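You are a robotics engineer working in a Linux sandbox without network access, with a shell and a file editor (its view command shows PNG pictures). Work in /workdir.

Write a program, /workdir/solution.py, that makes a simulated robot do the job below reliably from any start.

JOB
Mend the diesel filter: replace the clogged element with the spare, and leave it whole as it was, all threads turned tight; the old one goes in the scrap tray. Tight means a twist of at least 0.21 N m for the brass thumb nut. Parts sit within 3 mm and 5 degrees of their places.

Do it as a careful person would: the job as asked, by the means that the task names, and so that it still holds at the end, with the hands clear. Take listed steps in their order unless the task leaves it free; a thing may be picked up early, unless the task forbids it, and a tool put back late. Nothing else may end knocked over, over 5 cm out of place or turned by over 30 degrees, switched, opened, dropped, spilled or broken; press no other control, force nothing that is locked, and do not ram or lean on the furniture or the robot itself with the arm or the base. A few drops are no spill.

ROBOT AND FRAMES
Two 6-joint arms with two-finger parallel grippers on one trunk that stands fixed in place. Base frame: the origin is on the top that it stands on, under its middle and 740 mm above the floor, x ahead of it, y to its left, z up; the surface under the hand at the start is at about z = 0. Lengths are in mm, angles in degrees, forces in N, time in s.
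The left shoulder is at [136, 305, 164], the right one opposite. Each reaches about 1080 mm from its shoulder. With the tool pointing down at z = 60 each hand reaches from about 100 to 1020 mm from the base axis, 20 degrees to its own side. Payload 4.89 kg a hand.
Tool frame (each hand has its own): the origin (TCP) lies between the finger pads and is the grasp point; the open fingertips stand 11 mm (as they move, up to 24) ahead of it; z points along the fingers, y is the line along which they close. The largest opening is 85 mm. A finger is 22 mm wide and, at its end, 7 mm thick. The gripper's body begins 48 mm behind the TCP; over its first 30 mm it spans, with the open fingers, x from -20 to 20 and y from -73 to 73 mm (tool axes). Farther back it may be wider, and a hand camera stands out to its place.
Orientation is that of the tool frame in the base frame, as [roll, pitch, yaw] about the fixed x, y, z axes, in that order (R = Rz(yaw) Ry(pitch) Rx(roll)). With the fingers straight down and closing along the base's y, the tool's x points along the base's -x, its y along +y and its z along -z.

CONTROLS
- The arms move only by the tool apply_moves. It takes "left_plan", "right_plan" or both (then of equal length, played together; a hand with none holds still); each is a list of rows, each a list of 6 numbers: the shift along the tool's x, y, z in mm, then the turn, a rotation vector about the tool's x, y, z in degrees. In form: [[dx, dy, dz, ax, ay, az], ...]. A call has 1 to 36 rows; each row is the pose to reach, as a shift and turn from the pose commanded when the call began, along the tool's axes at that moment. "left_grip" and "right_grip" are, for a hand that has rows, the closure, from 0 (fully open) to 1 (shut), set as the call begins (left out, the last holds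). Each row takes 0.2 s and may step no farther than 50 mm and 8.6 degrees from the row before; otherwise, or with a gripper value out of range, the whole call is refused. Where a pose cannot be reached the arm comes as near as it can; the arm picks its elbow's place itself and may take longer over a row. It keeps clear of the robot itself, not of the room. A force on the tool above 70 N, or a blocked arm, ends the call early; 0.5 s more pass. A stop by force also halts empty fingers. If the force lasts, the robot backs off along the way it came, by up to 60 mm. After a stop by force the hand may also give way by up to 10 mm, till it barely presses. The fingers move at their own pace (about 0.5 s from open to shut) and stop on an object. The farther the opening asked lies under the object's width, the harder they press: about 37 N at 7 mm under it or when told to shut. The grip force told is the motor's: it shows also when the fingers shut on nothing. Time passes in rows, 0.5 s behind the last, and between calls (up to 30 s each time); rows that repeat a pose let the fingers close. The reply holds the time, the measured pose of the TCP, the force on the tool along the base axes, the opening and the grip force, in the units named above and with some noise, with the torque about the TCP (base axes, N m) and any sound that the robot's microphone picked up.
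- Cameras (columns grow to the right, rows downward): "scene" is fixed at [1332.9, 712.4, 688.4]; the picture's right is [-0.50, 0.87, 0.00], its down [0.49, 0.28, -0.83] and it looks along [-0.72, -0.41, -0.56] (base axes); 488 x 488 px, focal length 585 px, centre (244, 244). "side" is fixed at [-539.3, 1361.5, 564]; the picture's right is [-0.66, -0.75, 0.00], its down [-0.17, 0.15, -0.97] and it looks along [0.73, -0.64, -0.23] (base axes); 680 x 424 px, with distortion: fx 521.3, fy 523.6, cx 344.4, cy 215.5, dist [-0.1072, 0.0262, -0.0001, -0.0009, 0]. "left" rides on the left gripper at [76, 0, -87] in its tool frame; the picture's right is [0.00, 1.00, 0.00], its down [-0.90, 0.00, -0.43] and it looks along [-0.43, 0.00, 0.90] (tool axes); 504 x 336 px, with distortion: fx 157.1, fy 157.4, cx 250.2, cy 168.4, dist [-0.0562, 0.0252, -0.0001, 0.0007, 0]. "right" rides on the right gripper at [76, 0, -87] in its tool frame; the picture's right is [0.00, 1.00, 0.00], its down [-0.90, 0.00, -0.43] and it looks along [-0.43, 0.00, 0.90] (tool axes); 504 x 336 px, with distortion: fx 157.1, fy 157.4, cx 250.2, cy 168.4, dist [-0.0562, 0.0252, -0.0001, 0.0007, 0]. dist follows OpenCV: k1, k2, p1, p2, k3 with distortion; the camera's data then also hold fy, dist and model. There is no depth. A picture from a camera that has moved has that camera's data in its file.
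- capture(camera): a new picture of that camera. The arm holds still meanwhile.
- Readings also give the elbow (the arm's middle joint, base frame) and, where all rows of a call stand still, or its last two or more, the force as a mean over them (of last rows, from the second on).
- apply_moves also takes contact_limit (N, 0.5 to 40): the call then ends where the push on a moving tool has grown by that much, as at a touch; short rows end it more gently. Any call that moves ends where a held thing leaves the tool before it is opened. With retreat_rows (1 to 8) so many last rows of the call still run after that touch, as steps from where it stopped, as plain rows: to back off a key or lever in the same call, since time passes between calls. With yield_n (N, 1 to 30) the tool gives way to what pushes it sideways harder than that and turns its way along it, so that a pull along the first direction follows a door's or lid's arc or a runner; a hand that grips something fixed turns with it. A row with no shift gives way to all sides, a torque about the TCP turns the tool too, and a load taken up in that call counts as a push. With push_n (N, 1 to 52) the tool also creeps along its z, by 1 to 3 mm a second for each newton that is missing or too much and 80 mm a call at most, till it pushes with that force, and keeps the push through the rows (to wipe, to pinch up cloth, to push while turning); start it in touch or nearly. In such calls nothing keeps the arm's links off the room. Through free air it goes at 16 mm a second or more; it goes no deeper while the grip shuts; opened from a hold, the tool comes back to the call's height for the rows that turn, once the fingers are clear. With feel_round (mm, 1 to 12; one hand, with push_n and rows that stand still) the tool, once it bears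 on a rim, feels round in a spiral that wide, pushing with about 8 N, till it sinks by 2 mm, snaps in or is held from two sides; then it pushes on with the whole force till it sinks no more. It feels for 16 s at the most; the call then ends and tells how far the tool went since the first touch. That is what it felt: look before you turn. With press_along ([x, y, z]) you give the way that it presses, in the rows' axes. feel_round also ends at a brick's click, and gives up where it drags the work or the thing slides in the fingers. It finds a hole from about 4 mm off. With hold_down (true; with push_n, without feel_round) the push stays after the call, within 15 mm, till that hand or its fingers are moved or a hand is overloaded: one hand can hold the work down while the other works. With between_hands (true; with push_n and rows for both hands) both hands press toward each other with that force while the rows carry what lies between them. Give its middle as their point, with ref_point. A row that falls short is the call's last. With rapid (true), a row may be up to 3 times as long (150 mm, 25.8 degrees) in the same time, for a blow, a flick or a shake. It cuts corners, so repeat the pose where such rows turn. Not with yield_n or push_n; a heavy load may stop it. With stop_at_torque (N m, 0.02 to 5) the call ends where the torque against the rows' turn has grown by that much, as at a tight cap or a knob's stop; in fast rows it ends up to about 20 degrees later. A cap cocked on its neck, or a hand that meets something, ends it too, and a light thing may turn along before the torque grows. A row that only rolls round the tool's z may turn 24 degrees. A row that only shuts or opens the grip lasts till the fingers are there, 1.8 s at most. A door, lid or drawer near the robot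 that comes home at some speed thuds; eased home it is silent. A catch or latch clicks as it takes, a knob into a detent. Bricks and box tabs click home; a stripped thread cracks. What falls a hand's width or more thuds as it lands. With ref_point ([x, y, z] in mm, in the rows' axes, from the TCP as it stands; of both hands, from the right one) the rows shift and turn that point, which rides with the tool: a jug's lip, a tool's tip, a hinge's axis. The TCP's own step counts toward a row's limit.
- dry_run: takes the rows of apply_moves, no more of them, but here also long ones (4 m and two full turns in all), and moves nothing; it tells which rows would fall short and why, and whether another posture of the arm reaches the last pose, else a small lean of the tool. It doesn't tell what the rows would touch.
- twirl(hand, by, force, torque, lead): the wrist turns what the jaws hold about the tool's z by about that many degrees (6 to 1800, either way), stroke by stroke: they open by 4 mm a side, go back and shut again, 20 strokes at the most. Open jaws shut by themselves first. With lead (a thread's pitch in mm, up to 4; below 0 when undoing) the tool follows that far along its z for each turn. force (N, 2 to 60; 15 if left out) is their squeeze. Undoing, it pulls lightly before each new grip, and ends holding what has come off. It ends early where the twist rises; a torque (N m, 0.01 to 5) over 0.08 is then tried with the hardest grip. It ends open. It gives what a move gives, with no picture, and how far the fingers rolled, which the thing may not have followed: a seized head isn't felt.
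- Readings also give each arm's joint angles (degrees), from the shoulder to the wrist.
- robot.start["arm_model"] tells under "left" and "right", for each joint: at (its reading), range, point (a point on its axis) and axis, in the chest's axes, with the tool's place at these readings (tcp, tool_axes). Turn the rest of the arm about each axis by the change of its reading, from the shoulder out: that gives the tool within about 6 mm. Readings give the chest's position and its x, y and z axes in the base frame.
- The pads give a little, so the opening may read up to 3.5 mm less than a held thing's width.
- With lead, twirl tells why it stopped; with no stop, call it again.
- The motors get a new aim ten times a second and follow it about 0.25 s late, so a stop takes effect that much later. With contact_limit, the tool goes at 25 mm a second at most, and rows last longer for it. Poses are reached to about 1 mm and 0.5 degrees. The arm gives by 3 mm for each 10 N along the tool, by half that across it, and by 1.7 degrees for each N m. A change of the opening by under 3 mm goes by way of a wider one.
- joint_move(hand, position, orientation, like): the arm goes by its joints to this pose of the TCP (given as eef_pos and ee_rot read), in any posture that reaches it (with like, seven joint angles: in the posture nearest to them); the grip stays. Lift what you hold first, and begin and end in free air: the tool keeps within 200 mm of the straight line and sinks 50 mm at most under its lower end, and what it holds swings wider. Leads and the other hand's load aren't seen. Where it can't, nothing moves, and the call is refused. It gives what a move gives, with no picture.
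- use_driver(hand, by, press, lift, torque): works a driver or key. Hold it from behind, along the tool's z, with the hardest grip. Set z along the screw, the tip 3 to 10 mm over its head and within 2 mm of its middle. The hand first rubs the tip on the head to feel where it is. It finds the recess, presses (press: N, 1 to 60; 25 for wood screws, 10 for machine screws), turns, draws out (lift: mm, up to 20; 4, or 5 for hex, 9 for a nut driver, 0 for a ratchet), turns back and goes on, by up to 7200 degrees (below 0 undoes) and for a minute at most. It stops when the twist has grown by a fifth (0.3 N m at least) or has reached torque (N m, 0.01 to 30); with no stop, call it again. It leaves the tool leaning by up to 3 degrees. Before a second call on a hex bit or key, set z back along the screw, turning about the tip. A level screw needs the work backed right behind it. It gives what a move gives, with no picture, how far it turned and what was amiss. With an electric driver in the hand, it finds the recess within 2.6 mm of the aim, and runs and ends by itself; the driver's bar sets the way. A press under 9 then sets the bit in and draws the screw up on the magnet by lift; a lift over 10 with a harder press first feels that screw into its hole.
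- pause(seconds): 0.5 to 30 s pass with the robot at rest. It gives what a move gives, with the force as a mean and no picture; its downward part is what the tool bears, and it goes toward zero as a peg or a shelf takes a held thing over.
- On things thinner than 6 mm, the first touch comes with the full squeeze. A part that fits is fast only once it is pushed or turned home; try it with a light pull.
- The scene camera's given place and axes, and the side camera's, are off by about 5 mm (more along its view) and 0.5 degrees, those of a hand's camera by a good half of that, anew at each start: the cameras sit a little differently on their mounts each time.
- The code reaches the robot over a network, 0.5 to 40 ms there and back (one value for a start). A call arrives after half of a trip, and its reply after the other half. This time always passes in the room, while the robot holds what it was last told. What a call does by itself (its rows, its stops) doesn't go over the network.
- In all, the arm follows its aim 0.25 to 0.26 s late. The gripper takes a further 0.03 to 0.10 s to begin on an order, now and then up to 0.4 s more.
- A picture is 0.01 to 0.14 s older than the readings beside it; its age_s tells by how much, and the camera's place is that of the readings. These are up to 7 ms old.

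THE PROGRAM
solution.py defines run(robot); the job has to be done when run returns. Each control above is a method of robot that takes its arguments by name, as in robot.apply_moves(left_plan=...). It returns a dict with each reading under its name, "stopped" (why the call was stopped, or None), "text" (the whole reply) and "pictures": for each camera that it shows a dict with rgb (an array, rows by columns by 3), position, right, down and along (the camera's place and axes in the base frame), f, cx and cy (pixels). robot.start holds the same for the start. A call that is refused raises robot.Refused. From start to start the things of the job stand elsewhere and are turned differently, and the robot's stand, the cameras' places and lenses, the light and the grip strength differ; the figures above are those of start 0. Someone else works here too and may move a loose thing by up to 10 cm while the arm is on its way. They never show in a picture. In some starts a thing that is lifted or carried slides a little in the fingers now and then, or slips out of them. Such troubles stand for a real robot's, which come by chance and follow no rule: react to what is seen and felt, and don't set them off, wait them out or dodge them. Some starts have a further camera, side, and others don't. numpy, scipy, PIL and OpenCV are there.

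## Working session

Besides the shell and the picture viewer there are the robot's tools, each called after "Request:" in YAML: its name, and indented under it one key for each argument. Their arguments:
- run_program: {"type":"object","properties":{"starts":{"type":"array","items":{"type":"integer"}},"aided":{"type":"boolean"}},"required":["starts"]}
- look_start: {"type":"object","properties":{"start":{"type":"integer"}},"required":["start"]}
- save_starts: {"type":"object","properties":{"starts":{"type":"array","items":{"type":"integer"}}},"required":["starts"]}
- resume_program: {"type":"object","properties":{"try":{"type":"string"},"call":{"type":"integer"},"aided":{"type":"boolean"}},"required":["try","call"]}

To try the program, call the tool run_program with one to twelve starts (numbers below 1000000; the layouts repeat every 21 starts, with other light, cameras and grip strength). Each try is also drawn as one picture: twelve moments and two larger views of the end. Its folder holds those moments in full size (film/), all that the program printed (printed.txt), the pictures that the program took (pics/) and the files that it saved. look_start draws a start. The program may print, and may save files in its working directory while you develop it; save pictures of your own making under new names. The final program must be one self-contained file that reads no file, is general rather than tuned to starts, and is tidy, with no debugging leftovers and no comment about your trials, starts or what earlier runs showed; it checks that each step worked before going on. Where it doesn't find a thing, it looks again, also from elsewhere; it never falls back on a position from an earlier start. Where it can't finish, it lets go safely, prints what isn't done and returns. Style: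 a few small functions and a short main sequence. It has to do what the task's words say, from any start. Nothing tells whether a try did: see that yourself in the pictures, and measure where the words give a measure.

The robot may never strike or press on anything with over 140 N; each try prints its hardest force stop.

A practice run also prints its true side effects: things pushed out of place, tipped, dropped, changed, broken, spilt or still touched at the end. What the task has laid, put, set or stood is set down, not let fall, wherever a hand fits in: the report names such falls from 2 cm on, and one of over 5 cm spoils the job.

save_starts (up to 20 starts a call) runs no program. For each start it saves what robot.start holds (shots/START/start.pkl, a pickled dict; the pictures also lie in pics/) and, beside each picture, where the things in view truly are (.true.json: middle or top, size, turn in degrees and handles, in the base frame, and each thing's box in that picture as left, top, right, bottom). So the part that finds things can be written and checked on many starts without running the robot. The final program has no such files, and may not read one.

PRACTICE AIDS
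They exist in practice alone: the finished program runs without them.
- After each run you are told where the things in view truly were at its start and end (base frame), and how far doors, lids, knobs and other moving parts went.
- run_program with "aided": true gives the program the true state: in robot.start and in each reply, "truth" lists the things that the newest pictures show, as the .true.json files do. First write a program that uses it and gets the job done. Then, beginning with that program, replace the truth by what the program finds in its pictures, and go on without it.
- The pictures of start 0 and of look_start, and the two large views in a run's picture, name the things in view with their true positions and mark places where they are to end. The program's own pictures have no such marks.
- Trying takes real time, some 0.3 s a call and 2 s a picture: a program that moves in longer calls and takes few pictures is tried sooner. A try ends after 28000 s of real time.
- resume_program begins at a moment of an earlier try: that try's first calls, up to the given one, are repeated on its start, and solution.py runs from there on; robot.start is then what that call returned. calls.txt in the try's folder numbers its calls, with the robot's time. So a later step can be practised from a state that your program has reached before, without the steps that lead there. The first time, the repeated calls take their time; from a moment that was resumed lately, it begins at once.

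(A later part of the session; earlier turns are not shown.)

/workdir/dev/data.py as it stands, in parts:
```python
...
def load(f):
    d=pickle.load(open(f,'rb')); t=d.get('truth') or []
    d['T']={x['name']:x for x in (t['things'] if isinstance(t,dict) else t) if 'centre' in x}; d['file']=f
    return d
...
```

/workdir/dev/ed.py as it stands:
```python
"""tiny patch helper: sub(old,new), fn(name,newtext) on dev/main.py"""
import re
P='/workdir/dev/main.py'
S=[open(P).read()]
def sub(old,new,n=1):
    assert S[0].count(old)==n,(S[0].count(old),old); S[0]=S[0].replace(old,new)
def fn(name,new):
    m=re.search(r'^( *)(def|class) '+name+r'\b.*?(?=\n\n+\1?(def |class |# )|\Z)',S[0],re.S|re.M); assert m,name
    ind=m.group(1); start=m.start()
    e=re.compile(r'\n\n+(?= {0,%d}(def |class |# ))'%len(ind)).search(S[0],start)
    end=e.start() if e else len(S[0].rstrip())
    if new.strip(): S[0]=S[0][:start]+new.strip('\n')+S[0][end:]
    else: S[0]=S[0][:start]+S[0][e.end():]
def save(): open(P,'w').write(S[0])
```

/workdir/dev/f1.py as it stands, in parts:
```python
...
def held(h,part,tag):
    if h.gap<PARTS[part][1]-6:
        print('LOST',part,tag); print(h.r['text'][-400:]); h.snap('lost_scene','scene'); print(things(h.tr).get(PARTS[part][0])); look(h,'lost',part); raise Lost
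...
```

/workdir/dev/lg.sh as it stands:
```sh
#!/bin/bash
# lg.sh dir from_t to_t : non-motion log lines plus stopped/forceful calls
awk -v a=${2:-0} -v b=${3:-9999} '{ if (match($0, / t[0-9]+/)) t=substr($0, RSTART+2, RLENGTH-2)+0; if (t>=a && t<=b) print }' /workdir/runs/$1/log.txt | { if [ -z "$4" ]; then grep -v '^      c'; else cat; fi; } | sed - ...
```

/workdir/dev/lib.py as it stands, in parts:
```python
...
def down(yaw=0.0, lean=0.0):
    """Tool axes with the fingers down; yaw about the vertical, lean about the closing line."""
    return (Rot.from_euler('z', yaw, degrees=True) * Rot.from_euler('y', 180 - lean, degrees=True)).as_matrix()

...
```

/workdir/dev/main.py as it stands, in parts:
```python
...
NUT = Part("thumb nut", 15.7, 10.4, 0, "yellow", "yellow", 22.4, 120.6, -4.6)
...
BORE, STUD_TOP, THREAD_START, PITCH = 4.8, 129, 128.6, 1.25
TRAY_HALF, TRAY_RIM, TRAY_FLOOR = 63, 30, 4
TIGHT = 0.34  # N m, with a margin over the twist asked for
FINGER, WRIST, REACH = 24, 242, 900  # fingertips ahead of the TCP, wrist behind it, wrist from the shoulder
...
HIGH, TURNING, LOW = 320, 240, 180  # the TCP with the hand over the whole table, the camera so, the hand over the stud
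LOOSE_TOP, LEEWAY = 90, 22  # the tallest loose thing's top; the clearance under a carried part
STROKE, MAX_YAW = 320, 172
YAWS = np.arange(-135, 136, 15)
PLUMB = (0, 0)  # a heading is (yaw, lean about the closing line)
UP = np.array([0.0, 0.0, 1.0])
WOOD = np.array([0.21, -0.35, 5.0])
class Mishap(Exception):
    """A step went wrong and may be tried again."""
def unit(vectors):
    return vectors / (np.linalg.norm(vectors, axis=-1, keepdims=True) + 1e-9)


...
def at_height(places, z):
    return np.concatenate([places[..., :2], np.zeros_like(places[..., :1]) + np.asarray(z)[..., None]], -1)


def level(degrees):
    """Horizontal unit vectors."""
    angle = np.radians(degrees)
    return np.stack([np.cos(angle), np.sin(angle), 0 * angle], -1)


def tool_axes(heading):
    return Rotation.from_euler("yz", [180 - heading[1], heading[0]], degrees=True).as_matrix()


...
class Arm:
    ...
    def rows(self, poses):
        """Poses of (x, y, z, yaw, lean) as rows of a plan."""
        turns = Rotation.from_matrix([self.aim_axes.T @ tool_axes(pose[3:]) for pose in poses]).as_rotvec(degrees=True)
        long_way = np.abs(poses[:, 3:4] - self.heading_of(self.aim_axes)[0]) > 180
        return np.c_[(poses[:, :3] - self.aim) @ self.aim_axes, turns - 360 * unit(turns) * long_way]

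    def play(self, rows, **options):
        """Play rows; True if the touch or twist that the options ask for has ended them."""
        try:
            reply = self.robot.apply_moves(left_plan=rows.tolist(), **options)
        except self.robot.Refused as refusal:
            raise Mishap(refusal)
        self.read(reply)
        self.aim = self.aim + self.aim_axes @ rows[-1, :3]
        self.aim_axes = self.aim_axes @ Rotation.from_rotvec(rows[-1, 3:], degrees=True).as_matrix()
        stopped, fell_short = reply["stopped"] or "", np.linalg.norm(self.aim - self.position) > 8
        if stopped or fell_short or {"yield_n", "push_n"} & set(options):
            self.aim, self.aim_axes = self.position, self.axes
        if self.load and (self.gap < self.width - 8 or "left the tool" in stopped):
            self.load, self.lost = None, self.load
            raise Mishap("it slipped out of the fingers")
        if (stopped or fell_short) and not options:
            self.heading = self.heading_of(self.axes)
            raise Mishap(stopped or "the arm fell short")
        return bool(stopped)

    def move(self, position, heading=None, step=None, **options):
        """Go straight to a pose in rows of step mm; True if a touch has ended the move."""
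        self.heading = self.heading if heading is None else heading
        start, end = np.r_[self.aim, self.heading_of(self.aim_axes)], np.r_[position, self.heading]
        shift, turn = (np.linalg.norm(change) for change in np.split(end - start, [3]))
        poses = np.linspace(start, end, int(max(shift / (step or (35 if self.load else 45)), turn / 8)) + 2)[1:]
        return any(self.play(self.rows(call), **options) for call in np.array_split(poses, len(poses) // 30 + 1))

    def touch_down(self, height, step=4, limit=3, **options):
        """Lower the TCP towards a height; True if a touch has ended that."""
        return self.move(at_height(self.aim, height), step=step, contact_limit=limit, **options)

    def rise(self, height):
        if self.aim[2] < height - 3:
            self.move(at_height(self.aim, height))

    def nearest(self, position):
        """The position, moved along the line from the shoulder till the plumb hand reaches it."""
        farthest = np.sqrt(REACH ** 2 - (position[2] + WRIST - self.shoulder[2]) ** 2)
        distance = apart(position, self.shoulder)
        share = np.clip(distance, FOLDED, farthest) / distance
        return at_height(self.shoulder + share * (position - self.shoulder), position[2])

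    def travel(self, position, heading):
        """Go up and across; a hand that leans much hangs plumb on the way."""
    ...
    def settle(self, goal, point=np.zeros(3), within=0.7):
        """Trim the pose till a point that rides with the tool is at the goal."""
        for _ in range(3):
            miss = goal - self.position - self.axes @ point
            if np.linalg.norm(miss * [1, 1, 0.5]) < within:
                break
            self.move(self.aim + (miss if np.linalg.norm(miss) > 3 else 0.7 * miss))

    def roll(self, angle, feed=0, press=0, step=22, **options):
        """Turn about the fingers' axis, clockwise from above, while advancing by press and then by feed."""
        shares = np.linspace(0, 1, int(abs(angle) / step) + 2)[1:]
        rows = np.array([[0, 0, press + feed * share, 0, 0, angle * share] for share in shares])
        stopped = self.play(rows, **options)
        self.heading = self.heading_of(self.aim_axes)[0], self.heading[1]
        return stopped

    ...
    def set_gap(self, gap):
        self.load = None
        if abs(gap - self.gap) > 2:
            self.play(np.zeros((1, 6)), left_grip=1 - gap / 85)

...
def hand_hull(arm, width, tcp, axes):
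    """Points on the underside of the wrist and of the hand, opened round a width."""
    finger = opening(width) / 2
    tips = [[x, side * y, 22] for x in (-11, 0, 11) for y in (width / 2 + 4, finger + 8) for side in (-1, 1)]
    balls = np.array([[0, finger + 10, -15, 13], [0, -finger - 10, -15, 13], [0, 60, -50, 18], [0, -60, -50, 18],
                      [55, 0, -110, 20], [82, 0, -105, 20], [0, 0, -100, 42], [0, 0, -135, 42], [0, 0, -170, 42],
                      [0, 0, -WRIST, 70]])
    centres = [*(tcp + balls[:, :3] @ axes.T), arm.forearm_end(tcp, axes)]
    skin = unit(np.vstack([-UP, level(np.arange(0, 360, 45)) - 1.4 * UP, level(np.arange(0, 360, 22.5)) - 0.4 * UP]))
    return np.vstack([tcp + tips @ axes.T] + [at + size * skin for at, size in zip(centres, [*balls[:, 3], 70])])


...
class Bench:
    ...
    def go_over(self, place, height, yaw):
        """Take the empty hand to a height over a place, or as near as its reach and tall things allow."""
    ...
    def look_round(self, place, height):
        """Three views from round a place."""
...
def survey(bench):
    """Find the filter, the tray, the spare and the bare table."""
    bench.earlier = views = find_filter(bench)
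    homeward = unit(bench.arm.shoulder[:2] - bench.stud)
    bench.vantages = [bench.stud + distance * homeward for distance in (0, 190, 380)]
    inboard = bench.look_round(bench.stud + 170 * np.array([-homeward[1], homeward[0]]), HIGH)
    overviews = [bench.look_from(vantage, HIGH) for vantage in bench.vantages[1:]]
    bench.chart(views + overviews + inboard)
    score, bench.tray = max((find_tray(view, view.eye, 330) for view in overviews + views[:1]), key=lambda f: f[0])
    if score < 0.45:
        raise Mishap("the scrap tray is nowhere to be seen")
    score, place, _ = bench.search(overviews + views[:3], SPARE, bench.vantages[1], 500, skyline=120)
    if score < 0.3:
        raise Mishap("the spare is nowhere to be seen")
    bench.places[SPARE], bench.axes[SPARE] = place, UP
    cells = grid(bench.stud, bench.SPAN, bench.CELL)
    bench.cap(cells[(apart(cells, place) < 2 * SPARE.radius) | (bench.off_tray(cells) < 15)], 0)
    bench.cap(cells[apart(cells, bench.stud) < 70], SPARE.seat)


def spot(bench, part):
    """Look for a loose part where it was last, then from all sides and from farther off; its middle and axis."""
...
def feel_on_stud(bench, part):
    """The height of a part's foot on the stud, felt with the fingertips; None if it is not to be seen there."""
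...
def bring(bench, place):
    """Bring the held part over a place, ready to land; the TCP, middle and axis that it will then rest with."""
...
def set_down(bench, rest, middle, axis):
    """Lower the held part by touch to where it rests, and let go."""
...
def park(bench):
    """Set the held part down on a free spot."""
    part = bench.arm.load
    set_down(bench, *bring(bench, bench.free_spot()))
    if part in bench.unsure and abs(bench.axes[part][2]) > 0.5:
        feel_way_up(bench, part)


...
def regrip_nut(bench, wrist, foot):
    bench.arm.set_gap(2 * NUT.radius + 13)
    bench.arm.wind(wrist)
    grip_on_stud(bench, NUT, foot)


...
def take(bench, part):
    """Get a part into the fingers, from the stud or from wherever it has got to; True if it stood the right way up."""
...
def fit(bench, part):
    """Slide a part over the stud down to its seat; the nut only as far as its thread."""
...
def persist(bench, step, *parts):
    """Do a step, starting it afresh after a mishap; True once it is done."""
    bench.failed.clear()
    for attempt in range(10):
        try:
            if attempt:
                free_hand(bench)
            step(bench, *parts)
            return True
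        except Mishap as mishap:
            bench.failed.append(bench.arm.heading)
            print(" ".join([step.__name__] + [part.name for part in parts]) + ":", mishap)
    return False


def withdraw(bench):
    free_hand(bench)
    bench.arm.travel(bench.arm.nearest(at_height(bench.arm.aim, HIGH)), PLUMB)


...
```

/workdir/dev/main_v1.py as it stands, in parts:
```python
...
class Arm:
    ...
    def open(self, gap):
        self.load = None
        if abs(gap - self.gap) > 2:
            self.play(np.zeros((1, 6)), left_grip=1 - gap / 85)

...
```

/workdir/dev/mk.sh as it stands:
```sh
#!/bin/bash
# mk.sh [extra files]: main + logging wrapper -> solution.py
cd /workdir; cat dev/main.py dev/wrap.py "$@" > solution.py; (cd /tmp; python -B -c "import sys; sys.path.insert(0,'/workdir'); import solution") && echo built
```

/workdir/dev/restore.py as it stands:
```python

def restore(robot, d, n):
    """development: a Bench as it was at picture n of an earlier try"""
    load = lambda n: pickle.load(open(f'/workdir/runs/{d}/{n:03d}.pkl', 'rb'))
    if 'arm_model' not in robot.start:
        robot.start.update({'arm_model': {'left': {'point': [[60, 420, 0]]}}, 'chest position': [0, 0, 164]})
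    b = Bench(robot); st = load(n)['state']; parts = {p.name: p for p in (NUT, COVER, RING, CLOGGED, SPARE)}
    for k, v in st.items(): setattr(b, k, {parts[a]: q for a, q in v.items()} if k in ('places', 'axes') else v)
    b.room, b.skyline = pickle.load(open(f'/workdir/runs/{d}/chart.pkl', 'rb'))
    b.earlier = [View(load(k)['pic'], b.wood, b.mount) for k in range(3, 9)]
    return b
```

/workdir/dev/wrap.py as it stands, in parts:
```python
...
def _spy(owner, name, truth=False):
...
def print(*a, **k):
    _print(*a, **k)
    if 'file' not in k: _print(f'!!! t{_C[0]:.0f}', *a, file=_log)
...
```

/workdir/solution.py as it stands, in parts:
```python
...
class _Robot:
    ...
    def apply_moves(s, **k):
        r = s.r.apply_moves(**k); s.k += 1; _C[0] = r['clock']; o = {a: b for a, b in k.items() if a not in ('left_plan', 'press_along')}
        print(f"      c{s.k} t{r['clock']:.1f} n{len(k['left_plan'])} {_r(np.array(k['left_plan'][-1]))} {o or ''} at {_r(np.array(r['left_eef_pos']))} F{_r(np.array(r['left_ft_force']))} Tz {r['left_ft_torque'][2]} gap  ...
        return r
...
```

```bash
cd /workdir; dev/lg.sh 030_start135 400 480 all | cut -c1-150 | head -60; echo ...; dev/lg.sh 030_start135 640 660 all | cut -c1-150
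```

```text
c1 t409.3 n2 [7.1 37.8 -80.6 -0.1 -0.1 -0]  at [732.6 319.2 318.3] F[-0.6 0.7 -0.1] Tz -0.01 gap 84.7/0.1  
c2 t410 n1 [0 0 0 0 0 1.3]  at [733.7 318.4 318.6] F[0.2 1.6 0.3] Tz 0.02 gap 84.7/0  
c4 t411.8 n6 [0 0 0 0 0 -119.9]  at [735.7 317.6 319.6] F[-0.4 0.3 -0.3] Tz 0.02 gap 84.7/0  
c6 t413.5 n6 [0 0 0 0 0 -119.8]  at [735.5 317.5 319.5] F[-0.4 0.5 -0.6] Tz -0.01 gap 84.7/0.1  
3 t414 search thumb -> (0.59 [699.6 328.4 13.8] [0 0 1]) TRUE [699, 329, 12] tilt 180
c8 t416.6 n2 [-28.2 24.6 80 0 -0 0]  at [700.5 328.7 240.2] F[-0.5 0.6 -0.4] Tz -0.01 gap 84.7/0  
c9 t417.3 n1 [0 0 0 0 0 -1.7]  at [700.5 328.7 240.1] F[-0.2 0.6 -0.4] Tz 0 gap 84.7/0  
c11 t419.1 n6 [0 0 0 0 0 120]  at [699.9 328.2 239.6] F[0.3 -0.2 0] Tz 0.02 gap 84.7/0  
c13 t420.8 n6 [0 0 0 0 0 120]  at [699.6 328.8 239.4] F[0 0.6 -0.8] Tz 0.02 gap 84.7/0.1  
6 t421 search thumb -> (0.61 [698.8 328.8 13.8] [-0 0 1]) TRUE [699, 329, 12] tilt 180
6 t421 spot thumb -> ([698.8 328.8 13.8] [-0 0 1]) TRUE [699, 329, 12] tilt 180
6 t421 best_heading thumb -> (-75 -5)
c15 t423.7 n1 [0 0 0 0 0 0] {g0.37} at [699.6 328.7 239.4] F[0.7 0.1 0.4] Tz -0.02 gap 53.8/0  
c16 t425.5 n6 [-1.1 0.2 -0 1.8 4.8 -41]  at [698.6 327.1 240.3] F[-0.1 0.7 -0.1] Tz 0.01 gap 53.8/0.1  
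c17 t426.6 n3 [-11 -0 125.5 -0 -0 0]  at [699.3 325.3 114.9] F[0.7 -0.5 0.6] Tz -0.01 gap 54.1/0  
c18 t429.1 n10 [-4.2 0 47.9 -0 -0 0] {cl: 3} at [699.4 326.4 65.6] F[0.2 0.4 0.8] Tz 0.01 gap 54.1/0  
c20 t429.9 n1 [1.8 0.1 0.2 -0 -0 0]  at [699.4 328.2 65.8] F[0.4 0.4 0.3] Tz 0.04 gap 54.1/0.1  
c21 t432.1 n8 [-3.1 0 34.9 -0 -0 0] {cl: 4} at [699.3 327.9 30.6] F[-0.1 -0.1 -0.2] Tz 0.02 gap 54.1/0  
c22 t432.8 n1 [0.8 -0.1 -0.2 -0 -0 0]  at [699 328.9 31.4] F[0.3 -0.2 0.2] Tz 0.03 gap 54.1/0.2  
c23 t438.3 n1 [0 0 0 0 0 0] {g0.78} at [699.1 328.6 32.2] F[-0.1 -1.1 1.9] Tz 0.01 gap 33.6/36.7  
c24 t439.2 n2 [1.3 -0 -14.9 -0 -0 0]  at [699 329.2 46.1] F[0.4 0.6 -2.5] Tz -0.03 gap 34/36.8  
7 t439 free_spot thumb -> [478.1 316]
7 t439 best_heading thumb -> (0 -4.90)
c25 t440.4 n3 [6.3 -0 -72.4 -0 -0 0]  at [699.1 328.9 119] F[-0.4 0.1 -0.3] Tz -0.03 gap 18.9/0.1  
!!! t440 fit thumb nut: it slipped out of the fingers
c26 t441.4 n1 [0 0 0 0 0 0] {g0.51} at [699.3 328.9 118.8] F[-0.2 0 0] Tz 0.03 gap 40.6/0.1  
c27 t442.3 n2 [5.3 -0 -60.9 -0 -0 0]  at [697.4 329.4 180.3] F[-0.6 -0.1 0.5] Tz 0 gap 40.6/0.1  
c28 t443.4 n1 [0 0 0 0 0 0] {left_grip: 0} at [697.5 329.4 180] F[0.8 0.9 0.6] Tz 0 gap 84.8/0.1  
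c29 t444.4 n2 [5.2 -0 -59.8 -0 -0 0]  at [698 328.7 239.1] F[0.7 -0.4 -0.6] Tz 0 gap 84.8/0.1  
c30 t445.3 n2 [5.9 0.3 -79.8 0 -5 -0]  at [699.8 326 320.7] F[0.1 -0.2 -0.7] Tz 0 gap 84.8/0.1  
c31 t446.2 n2 [0 0 0 0 0 41.6]  at [699.4 327.1 320] F[-0.8 -0.7 0.6] Tz -0.01 gap 84.8/0  
c33 t448.1 n6 [0 0 0 0 0 -120.7]  at [699.5 328.2 320.2] F[-0.2 -0.2 -0.3] Tz -0.01 gap 84.8/0.1  
c35 t449.9 n6 [0 0 0 0 0 -119.5]  at [699.6 328.2 320.1] F[-0.6 -0.4 0.2] Tz -0.03 gap 84.8/0.2  
10 t450 search thumb -> (0.57 [700.8 331.2 13.8] [-0 0 1]) TRUE [702, 332, 15] tilt 30
c37 t452.9 n2 [-0.9 -2.7 80 0 -0 0]  at [701.3 332.1 240.5] F[0.3 -0.3 0.1] Tz -0.04 gap 84.8/0.1  
c38 t453.7 n1 [0 0 0 0 0 -0.5]  at [701.9 331.3 240.3] F[-0.2 -1 -0.6] Tz -0.04 gap 84.8/0  
c40 t455.4 n6 [0 0 0 0 0 120]  at [701.2 330.9 240.3] F[0.7 0 0] Tz 0.02 gap 84.8/0.1  
c42 t457.2 n6 [0 0 0 0 0 119.8]  at [701.3 330.9 240.2] F[-0.4 -0.1 -0.1] Tz -0.02 gap 84.8/0.1  
13 t457 search thumb -> (0.54 [701.1 331.3 13.8] [-0 0 1]) TRUE [702, 332, 15] tilt 30
13 t457 propped_pose thumb -> (0.60 [701.4 331.5 18.7] [-0.4 -0.1 0.9]) TRUE [702, 332, 15] tilt 30
13 t457 spot thumb -> ([701.1 331.3 13.8] [-0 0 1]) TRUE [702, 332, 15] tilt 30
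13 t457 best_heading thumb -> (0 0)
c44 t461.9 n1 [0 0 0 0 0 0] {g0.37} at [701.3 330.9 240.2] F[-0.8 0.3 -0.2] Tz -0.01 gap 54.2/0  
c45 t465.5 n15 [0.2 0.2 0 -0 -0 -115.7]  at [700.8 330.8 240.4] F[0.5 -0.4 0.2] Tz 0.05 gap 54.2/0.1  
c46 t466.6 n3 [0 -0 126 -0 -0 -0]  at [699.7 331.6 115] F[0 0.3 0.2] Tz -0.01 gap 54.2/0.1  
c47 t469.1 n10 [0 -0 48 0 0 0] {cl: 3} at [700.6 330.8 66.4] F[-0.7 0.1 0.2] Tz -0.02 gap 54.2/0.1  
c49 t469.9 n1 [-3.2 0.3 0 0 0 0]  at [704.3 331.2 66.2] F[-0.6 -0.5 0.1] Tz -0.01 gap 54.2/0.2  
c50 t471.5 n7 [0 -0 35 0 0 0] {cl: 4} at [705.1 330.1 50.1] F[-0.4 -0.8 0.6] Tz 0 gap 54.2/0.1 STOP 5 
c51 t472.6 n3 [-0 0 -129.9 0 -0 -0.1]  at [702.9 330.3 179] F[-0.1 -0.4 -0.3] Tz 0.02 gap 54.2/0.1  
c52 t473.4 n1 [1.3 1 -0 0 0 0]  at [702.4 331.4 178.8] F[0 -0.2 0.2] Tz 0.02 gap 54.2/0  
c53 t474.5 n1 [0 0 0 0 0 0] {left_grip: 1} at [702.4 331.4 178.7] F[0.1 -0.4 -0.5] Tz 0 gap 0/29.9  
c54 t475.4 n2 [0 0 66 0 0 -0]  at [702.1 331.9 114.8] F[0.3 0.9 0] Tz -0.01 gap 0/29.9  
c55 t476.2 n1 [-1.2 -0.5 0 0 0 0]  at [703.3 331.5 114.7] F[-0.1 0 0.7] Tz -0.01 gap 0/29.9  
c56 t480.1 n17 [0 0 81 0 0 0] {cl: 3} at [704.7 331.2 42.8] F[-0.1 0.5 0.7] Tz 0.04 gap 0/29.5 STOP 17 
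...
c170 t640.5 n1 [0 0 0 0 0 0] {g0.37} at [644.9 396.6 32.3] F[0 0.8 1] Tz 0.01 gap 53.9/0.1  
c171 t641.8 n4 [0.8 -0 -147.7 -0 -0.5 0.1]  at [642.8 395.7 178.7] F[0.2 -0.6 0.7] Tz -0.03 gap 53.9/0  
c172 t642.7 n1 [0 0 0 0 0 0] {left_grip: 0} at [642.9 395.8 178.4] F[0.4 -0.4 -0.4] Tz 0.04 gap 84.9/0  
c173 t645.6 n12 [-1.1 -0.1 0 0.2 0.2 90]  at [644.9 397.2 179.3] F[0.1 -0.3 -0.6] Tz 0.01 gap 84.9/0  
27 t646 search thumb -> (0.73 [645.7 396.2 13.8] [-0 -0 1]) TRUE [645, 396, 12] tilt 0
27 t646 spot thumb -> ([645.7 396.2 13.8] [-0 -0 1]) TRUE [645, 396, 12] tilt 0
c175 t647.7 n1 [-0.7 -1.5 0 -0 0 -0]  at [645.9 395.7 179.6] F[-0.1 0.4 -0.5] Tz 0 gap 84.9/0.1  
c176 t649 n1 [0 0 0 0 0 0] {left_grip: 1} at [645.9 395.6 179.5] F[-0.4 0.1 -0.6] Tz 0.01 gap 0.1/30.1  
c177 t649.9 n2 [0 0 66 0 0 0]  at [645.5 396.8 113.3] F[0.4 1.1 -0.3] Tz -0.01 gap 0.1/29.2  
c178 t653.6 n17 [0 0 81 -0 0 -0] {cl: 3} at [646.2 395.7 49] F[1.4 0.7 1.4] Tz 0.01 gap 0.1/29.6 STOP 16 
c179 t655.7 n8 [-4.5 -29.7 -0.1 0.1 -0.1 0.2] {push_n: 5} at [650.4 366.3 49.1] F[0.4 1.4 4.6] Tz 0.01 gap 0.1/29.8  
c180 t656.8 n3 [0.2 -0.2 -130.9 -0.1 -0.1 -0.3]  at [649.4 365.2 179.1] F[-0.2 0.1 0.8] Tz -0.01 gap 0.1/29.9  
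27 t657 drag_inward  -> None
c181 t658.2 n1 [0 0 0 0 0 0] {left_grip: 0} at [649.2 365.1 179.2] F[0.8 1.3 0.5] Tz -0.04 gap 85.2/0.1  
c182 t658.9 n1 [5.4 31.4 0 0 0 0]  at [643.5 396.4 178.8] F[-0.4 0.2 0.2] Tz 0.06 gap 85.2/0.1  
28 t659 search thumb -> (0.71 [646.1 396 13.8] [-0 0 1]) TRUE [645, 396, 12] tilt 0
28 t659 spot thumb -> ([646.1 396 13.8] [-0 0 1]) TRUE [645, 396, 12] tilt 0
!!! t659 [645.68581976 396.21027823  13.7999999 ] (array([646.11304147, 396.03701364,  13.79999991]), array([-4.83669715e-10,  4.87400312e-10,  1.0000
```

```bash
cd /workdir; cat > /tmp/p9.py <<'EOF'
import sys; sys.path.insert(0,'/workdir/dev')
from ed import *
fn('drag_inward','''
def drag_inward(bench, middle):
    """Draw a part from the tray's walls towards its middle, under the shut fingertips."""
    arm, inward = bench.arm, unit(at_height(bench.tray - middle, 0))
    place = middle + 4 * inward
    bench.go_over(place, LOW, (np.degrees(np.arctan2(inward[1], inward[0])) + 90) % 180 - 90)
    arm.set_gap(0)
    arm.move(at_height(place, LOOSE_TOP + FINGER))
    arm.settle(at_height(place, arm.position[2]), within=1.5)
    if arm.touch_down(TRAY_FLOOR + FINGER + 5, step=5):
        arm.move(arm.aim + 22 * inward, step=4, push_n=5)
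    arm.rise(LOW)
''')
save()
EOF
python /tmp/p9.py
cat > dev/e10.py <<'EOF'
_spy(None, 'feel_top'); _spy(None, 'drag_inward')
def _run(robot):
    b = restore(robot, '028_start135', 53); b.unsure.add(NUT)
    middle, axis = spot(b, NUT); drag_inward(b, middle); b.places[NUT], b.axes[NUT] = middle, UP; print(middle, spot(b, NUT))
    for _ in range(5):
        if take(b, NUT): break
        park(b)
    place = b.tray[:2] + 42 * level(b.tray[2] + 90)[:2] + 12 * level(b.tray[2])[:2]
    set_down(b, *bring(b, place)); middle, axis = spot(b, NUT); drag_inward(b, middle); print(middle, spot(b, NUT))
EOF
dev/mk.sh dev/restore.py dev/e10.py
```

```text
built
```

Request:
resume_program:
  try: "028_start135"
  call: 318
  aided: true

```text
start 135: the program crashed; ended at 468 s after 52 calls; force stops 0; side effects: diesel nut is still touched; diesel clogged is still touched; diesel clogged was dropped, not set down; picture: runs/031_start135/film.png
truly, at the start (base frame, mm): spare middle [954.0, 388.0, 32.0], turned 12.0 degrees; filter cover middle [830.0, 320.0, 76.0], turned -180.0 degrees; brass thumb nut middle [830.0, 320.0, 124.0], turned -180.0 degrees; scrap tray top [653.0, 360.0, 4.0], turned 10.0 degrees; model boat leaflet middle [469.0, -20.0, 133.0], turned -90.0 degrees; fuse box leaflet middle [820.0, -81.0, 133.0], turned 0.0 degrees; large orange fuse middle [624.0, -265.0, 23.0], turned -90.0 degrees; blue cabin middle [290.0, 390.0, 17.0], turned -90.0 degrees; cabin roof middle [322.0, -20.0, 21.0], turned -90.0 degrees; large blue fuse middle [624.0, -305.0, 23.0], turned -90.0 degrees; roof rest middle [322.0, -20.0, 6.0], turned -90.0 degrees; red cabin middle [290.0, 280.0, 21.0], turned -90.0 degrees
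truly, at the end (base frame, mm): filter cover middle [830.0, 320.0, 76.0], turned 180.0 degrees; brass thumb nut middle [681.0, 340.0, 12.0], turned -4.0 degrees; clogged element middle [645.0, 361.0, 36.0], turned 179.0 degrees; scrap tray top [653.0, 360.0, 4.0], turned 10.0 degrees; scrap tray middle [653.0, 360.0, 15.0], turned -170.0 degrees; diesel filter leaflet middle [856.0, 144.0, 133.0], turned -179.0 degrees; model boat leaflet middle [469.0, -20.0, 133.0], turned -90.0 degrees; fuse box leaflet middle [820.0, -81.0, 133.0], turned 0.0 degrees; large orange fuse middle [624.0, -265.0, 23.0], turned -90.0 degrees; blue cabin middle [290.0, 390.0, 17.0], turned -90.0 degrees; red cabin middle [290.0, 280.0, 21.0], turned -90.0 degrees; cabin roof middle [322.0, -20.0, 21.0], turned -90.0 degrees; large blue fuse middle [624.0, -305.0, 23.0], turned -90.0 degrees; roof rest middle [322.0, -20.0, 6.0], turned -90.0 degrees
[698.69853538 328.74689832  13.80000011] (array([680.87032369, 340.05221807,  13.79999994]), array([-1.90727578e-10,  7.17766767e-11,  1.00000000e+00]))
Traceback (most recent call last):
  File "solution.py", line 1155, in run
    try: _run(_Robot(robot))
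         ~~~~^^^^^^^^^^^^^^^
  File "solution.py", line 1173, in _run
    if take(b, NUT): break
       ~~~~^^^^^^^^
  File "solution.py", line 951, in take
    return pick_up(bench, part)
  File "solution.py", line 839, in pick_up
    take_hold(bench, part, middle + rest, axis)
    ~~~~~~~~~^^^^^^^^^^^^^^^^^^^^^^^^^^^^^^^^^^
  File "solution.py", line 764, in take_hold
    arm.clasp(part, extent(part, axis, arm.axes[:, 1]))
    ~~~~~~~~~^^^^^^^^^^^^^^^^^^^^^^^^^^^^^^^^^^^^^^^^^^
  File "solution.py", line 472, in clasp
    raise Mishap("the fingers have missed it")
<run_path>.Mishap: the fingers have missed it
```

```bash
cd /workdir; dev/lg.sh 031_start135 425 480 all | cut -c1-150 | tail -26
```

```text
c42 t459.5 n2 [0 0 0 -0 -15 0]  at [677.4 341.7 238.1] F[-0.5 -0.4 1.1] Tz 0 gap 52.9/0  
c43 t460.6 n3 [32.6 0 121.7 0 -0 0]  at [677.8 341.9 110.8] F[-0.4 -0.7 -0.4] Tz -0.02 gap 52.9/0.1  
c44 t463.1 n10 [12.3 0 45.9 -0 0 0] {cl: 3} at [675.8 343.5 63.5] F[-1.2 -0.2 -0.3] Tz 0.05 gap 52.9/0  
c46 t465.3 n8 [9.1 0 33.8 0 0 0] {cl: 4} at [676.1 343 30.2] F[0.8 0 1.8] Tz -0.02 gap 52.9/0.4  
c47 t466.1 n1 [-0.7 0.2 -0.8 0 0 0]  at [677 343.6 30.7] F[0.3 0.1 0.1] Tz -0.02 gap 52.9/0.2  
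c48 t466.8 n1 [-0.3 -0.5 -0.5 0 0 0]  at [676.2 342.3 32] F[0.3 0.1 0] Tz -0.01 gap 52.9/0  
c49 t467.5 n1 [-0.1 0.5 0.4 0 0 0]  at [676.5 342.1 30.6] F[-0.5 0.4 -0.7] Tz -0.01 gap 52.9/0  
c50 t468.5 n1 [0 0 0 0 0 0] {g0.78} at [676.7 342 31.6] F[0.5 -0.1 1.8] Tz 0.02 gap 46.7/31.5  
Traceback (most recent call last):
File "solution.py", line 1155, in run
try: _run(_Robot(robot))
~~~~^^^^^^^^^^^^^^^
File "solution.py", line 1173, in _run
if take(b, NUT): break
~~~~^^^^^^^^
File "solution.py", line 951, in take
return pick_up(bench, part)
File "solution.py", line 839, in pick_up
take_hold(bench, part, middle + rest, axis)
~~~~~~~~~^^^^^^^^^^^^^^^^^^^^^^^^^^^^^^^^^^
File "solution.py", line 764, in take_hold
arm.clasp(part, extent(part, axis, arm.axes[:, 1]))
~~~~~~~~~^^^^^^^^^^^^^^^^^^^^^^^^^^^^^^^^^^^^^^^^^^
File "solution.py", line 472, in clasp
raise Mishap("the fingers have missed it")
<run_path>.Mishap: the fingers have missed it
```

```bash
cd /workdir; cat > /tmp/p10.py <<'EOF'
import sys; sys.path.insert(0,'/workdir/dev')
from ed import *
sub('''                      [55, 0, -110, 20], [82, 0, -105, 20], [0, 0, -100, 42], [0, 0, -135, 42], [0, 0, -170, 42],
                      [0, 0, -WRIST, 70]])''','''                      [0, 0, -25, 16], [55, 0, -110, 20], [82, 0, -105, 20], [0, 0, -100, 42], [0, 0, -135, 42],
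                      [0, 0, -170, 42], [0, 0, -WRIST, 70]])''')
save()
EOF
python /tmp/p10.py
cat > dev/e10.py <<'EOF'
_spy(None, 'feel_top'); _spy(None, 'drag_inward')
def upright(b, part):
    for _ in range(5):
        if take(b, NUT): break
        park(b)
    place = b.tray[:2] + 42 * level(b.tray[2] + 90)[:2] + 12 * level(b.tray[2])[:2]
    set_down(b, *bring(b, place)); middle, axis = spot(b, NUT); drag_inward(b, middle); print(middle, spot(b, NUT))
def _run(robot):
    b = restore(robot, '028_start135', 53); b.unsure.add(NUT)
    middle, axis = spot(b, NUT); drag_inward(b, middle); b.places[NUT], b.axes[NUT] = middle, UP
    persist(b, upright, NUT); print(persist(b, screw_down, NUT)); persist(b, withdraw)
EOF
dev/mk.sh dev/restore.py dev/e10.py
```

```text
built
```

Request:
resume_program:
  try: "028_start135"
  call: 318
  aided: true

```text
start 135: the program ran to its end; ended at 778 s after 277 calls; force stops 0; side effects: diesel clogged was dropped, not set down; picture: runs/032_start135/film.png
truly, at the start (base frame, mm): spare middle [954.0, 388.0, 32.0], turned 12.0 degrees; filter cover middle [830.0, 320.0, 76.0], turned -180.0 degrees; brass thumb nut middle [830.0, 320.0, 124.0], turned -180.0 degrees; scrap tray top [653.0, 360.0, 4.0], turned 10.0 degrees; model boat leaflet middle [469.0, -20.0, 133.0], turned -90.0 degrees; fuse box leaflet middle [820.0, -81.0, 133.0], turned 0.0 degrees; large orange fuse middle [624.0, -265.0, 23.0], turned -90.0 degrees; blue cabin middle [290.0, 390.0, 17.0], turned -90.0 degrees; cabin roof middle [322.0, -20.0, 21.0], turned -90.0 degrees; large blue fuse middle [624.0, -305.0, 23.0], turned -90.0 degrees; roof rest middle [322.0, -20.0, 6.0], turned -90.0 degrees; red cabin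 middle [290.0, 280.0, 21.0], turned -90.0 degrees
truly, at the end (base frame, mm): filter cover middle [830.0, 320.0, 76.0], turned 180.0 degrees; brass thumb nut middle [830.0, 320.0, 123.0], turned 34.0 degrees; clogged element middle [645.0, 344.0, 36.0], turned -175.0 degrees; scrap tray top [654.0, 359.0, 4.0], turned 11.0 degrees; model boat leaflet middle [469.0, -20.0, 133.0], turned -90.0 degrees; diesel filter leaflet middle [856.0, 144.0, 133.0], turned -179.0 degrees; scrap tray middle [654.0, 359.0, 15.0], turned -169.0 degrees; fuse box leaflet middle [820.0, -81.0, 133.0], turned 0.0 degrees; large orange fuse middle [624.0, -265.0, 23.0], turned -90.0 degrees; cabin roof middle [322.0, -20.0, 21.0], turned -90.0 degrees; large blue fuse middle [624.0, -305.0, 23.0], turned -90.0 degrees; roof rest middle [322.0, -20.0, 6.0], turned -90.0 degrees
[657.61937973 404.11976438  13.79999994] (array([654.33195149, 383.19148612,  13.79999998]), array([-1.28347091e-09,  2.24906080e-11,  1.00000000e+00]))
True
```

```bash
cd /workdir; cat > /tmp/mv.py <<'EOF'
import sys,glob,pickle,numpy as np,os
n=0
for d in sorted(os.listdir('/workdir/runs')):
    if int(d[:3])<14: continue
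    fs=sorted(glob.glob(f'/workdir/runs/{d}/[0-9]*.pkl'))
    if len(fs)<20: continue
    n+=1; last={}; held=set()
    for f in fs:
        x=pickle.load(open(f,'rb')); t=x.get('truth') or []
        if x.get('load'): held.add(x['load'].split()[0])
        for o in (t['things'] if isinstance(t,dict) else t):
            m=o['name']
            if 'centre' not in o or m in ('brass thumb nut','filter cover','pressure ring','clogged element') or (m=='spare' and 'spare' in held): continue
            c=np.array(o['centre'])
            if m in last and np.linalg.norm(c-last[m][0])>18: print(d,m,last[m][1],'->',f[-7:-4],last[m][0],c)
            last[m]=(c,f[-7:-4])
print(n)
EOF
python /tmp/mv.py 2>&1 | cut -c1-140 | tail -40
```

```text
016_start2 model boat leaflet 069 -> 070 [473. -24. 133.] [450. -24. 133.]
018_start22 spare 029 -> 030 [773. 417.  32.] [839. 443.  32.]
018_start22 spare 031 -> 032 [839. 443.  32.] [832. 462.  32.]
019_start34 spare 053 -> 054 [1025.  357.   32.] [1039.  420.   32.]
019_start37 spare 039 -> 040 [912. 416.  32.] [898. 430.  32.]
020_start49 spare 034 -> 035 [951. 391.  32.] [899. 414.  32.]
020_start49 spare 035 -> 036 [899. 414.  32.] [873. 426.  32.]
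020_start50 spare 027 -> 028 [1022.  339.   32.] [1022.  424.   32.]
020_start50 spare 030 -> 031 [1022.  424.   32.] [968. 397.  32.]
020_start50 spare 037 -> 038 [968. 397.  32.] [1004.  328.   22.]
021_start68 spare 035 -> 036 [992. 305.  32.] [1046.  323.   32.]
021_start68 spare 036 -> 037 [1046.  323.   32.] [1069.  331.   32.]
022_start63 spare 028 -> 029 [940. 355.  32.] [587. 268.  21.]
022_start63 spare 030 -> 031 [587. 268.  21.] [832. 385.  22.]
022_start66 spare 028 -> 029 [947. 318.  32.] [748. 395.  22.]
022_start66 spare 036 -> 037 [748. 395.  22.] [1013.  438.   22.]
022_start69 spare 028 -> 029 [883. 428.  32.] [580. 268.  22.]
022_start69 spare 030 -> 031 [580. 268.  22.] [990. 406.  22.]
022_start89 spare 028 -> 029 [992. 305.  32.] [741. 400.  21.]
022_start98 spare 028 -> 029 [894. 406.  32.] [598. 268.  22.]
023_start110 diesel filter leaflet 067 -> 068 [830. 143. 133.] [830.  88. 158.]
023_start110 diesel filter leaflet 068 -> 069 [830.  88. 158.] [830.  69. 162.]
023_start110 diesel filter leaflet 070 -> 071 [830.  73. 162.] [826. 133. 133.]
023_start87 spare 027 -> 028 [947. 318.  32.] [1001.  276.   32.]
023_start87 spare 030 -> 031 [1001.  276.   32.] [745. 402.  22.]
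023_start87 spare 038 -> 039 [745. 402.  22.] [960. 326.  22.]
023_start87 spare 045 -> 046 [960. 326.  22.] [745. 405.  22.]
023_start90 spare 028 -> 029 [883. 428.  32.] [572. 266.  22.]
023_start90 spare 036 -> 037 [572. 266.  22.] [545. 403.  22.]
023_start90 spare 043 -> 044 [545. 403.  22.] [553. 267.  22.]
028_start128 spare 035 -> 036 [827. 450.  32.] [868. 445.  32.]
028_start128 spare 036 -> 037 [868. 445.  32.] [895. 442.  32.]
028_start130 spare 080 -> 081 [947. 404.  32.] [951. 367.  32.]
028_start130 spare 081 -> 082 [951. 367.  32.] [956. 309.  32.]
83
```

```bash
cd /workdir; cat > /tmp/p11.py <<'EOF'
import sys; sys.path.insert(0,'/workdir/dev')
from ed import *
sub('''        try:
            reply = self.robot.apply_moves(left_plan=rows.tolist(), **options)
        except self.robot.Refused as refusal:
            raise Mishap(refusal)
''','''        reply = self.robot.apply_moves(left_plan=rows.tolist(), **options)
''')
sub("except Mishap as mishap:","except (Mishap, bench.arm.robot.Refused) as mishap:")
sub('''    bench.vantages = [bench.stud + distance * homeward for distance in (0, 190, 380)]
    inboard = bench.look_round(bench.stud + 170 * np.array([-homeward[1], homeward[0]]), HIGH)
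''','''    across = np.array([-homeward[1], homeward[0]])
    aside = (0, 60, -60)[len(bench.failed) % 3]  # a new attempt looks from elsewhere
    bench.vantages = [bench.stud + aside * across + distance * homeward for distance in (0, 190, 380)]
    inboard = bench.look_round(bench.stud + 170 * across, HIGH)
''')
fn('screw_down','''
def tighten(arm):
    """Twist the held nut in small steps; the twist once it is tight, or None if it runs on."""
    for _ in range(15):
        arm.roll(3)
        if arm.twist > TIGHT:
            return arm.twist
    return None


def screw_down(bench, part):
    """Run the nut down its thread and turn it tight."""
    arm, feed = bench.arm, PITCH * STROKE / 360
    fit(bench, part)
    start = min(arm.position[2] - 10 - FINGER - part.height, THREAD_START)
    for stroke in range(10):
        foot = max(start - stroke * feed, part.seat)
        regrip_nut(bench, STROKE / 2, foot)
        if arm.roll(STROKE, feed, press=0.7, step=10, stop_at_torque=0.22):
            regrip_nut(bench, 0, foot)
            if twist := tighten(arm):
                break
    else:
        raise Mishap("it does not go tight")
    if (feel_on_stud(bench, part) or STUD_TOP) > part.seat + 2.5:
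        raise Mishap("it has gone tight above its seat")
    print(f"The {part.name} is on its seat and tight at {twist:.2f} N m.")
''')
sub("arm.travel(bench.arm.nearest(at_height(bench.arm.aim, HIGH)), PLUMB)","arm.travel(bench.arm.nearest(at_height(bench.arm.aim, HIGH)), (0, 0))")
sub("PLUMB = (0, 0)  # a heading is (yaw, lean about the closing line)\n","")
sub('''def tool_axes(heading):
''','''def tool_axes(heading):
    """A heading is the hand's yaw and its lean about the closing line; at (0, 0) the fingers point down."""
''')
save()
EOF
python /tmp/p11.py; awk 'length>120' dev/main.py; grep -n "PLUMB" dev/main.py; python -m pyflakes dev/main.py 2>&1 | head; cp dev/main.py solution.py; cp dev/main.py dev/main_v7.py; (cd /tmp; python -B -c "import sys; sys.path.insert(0,'/workdir'); import solution; print('ok')")
```

```text
python3.13: No module named pyflakes
ok
```

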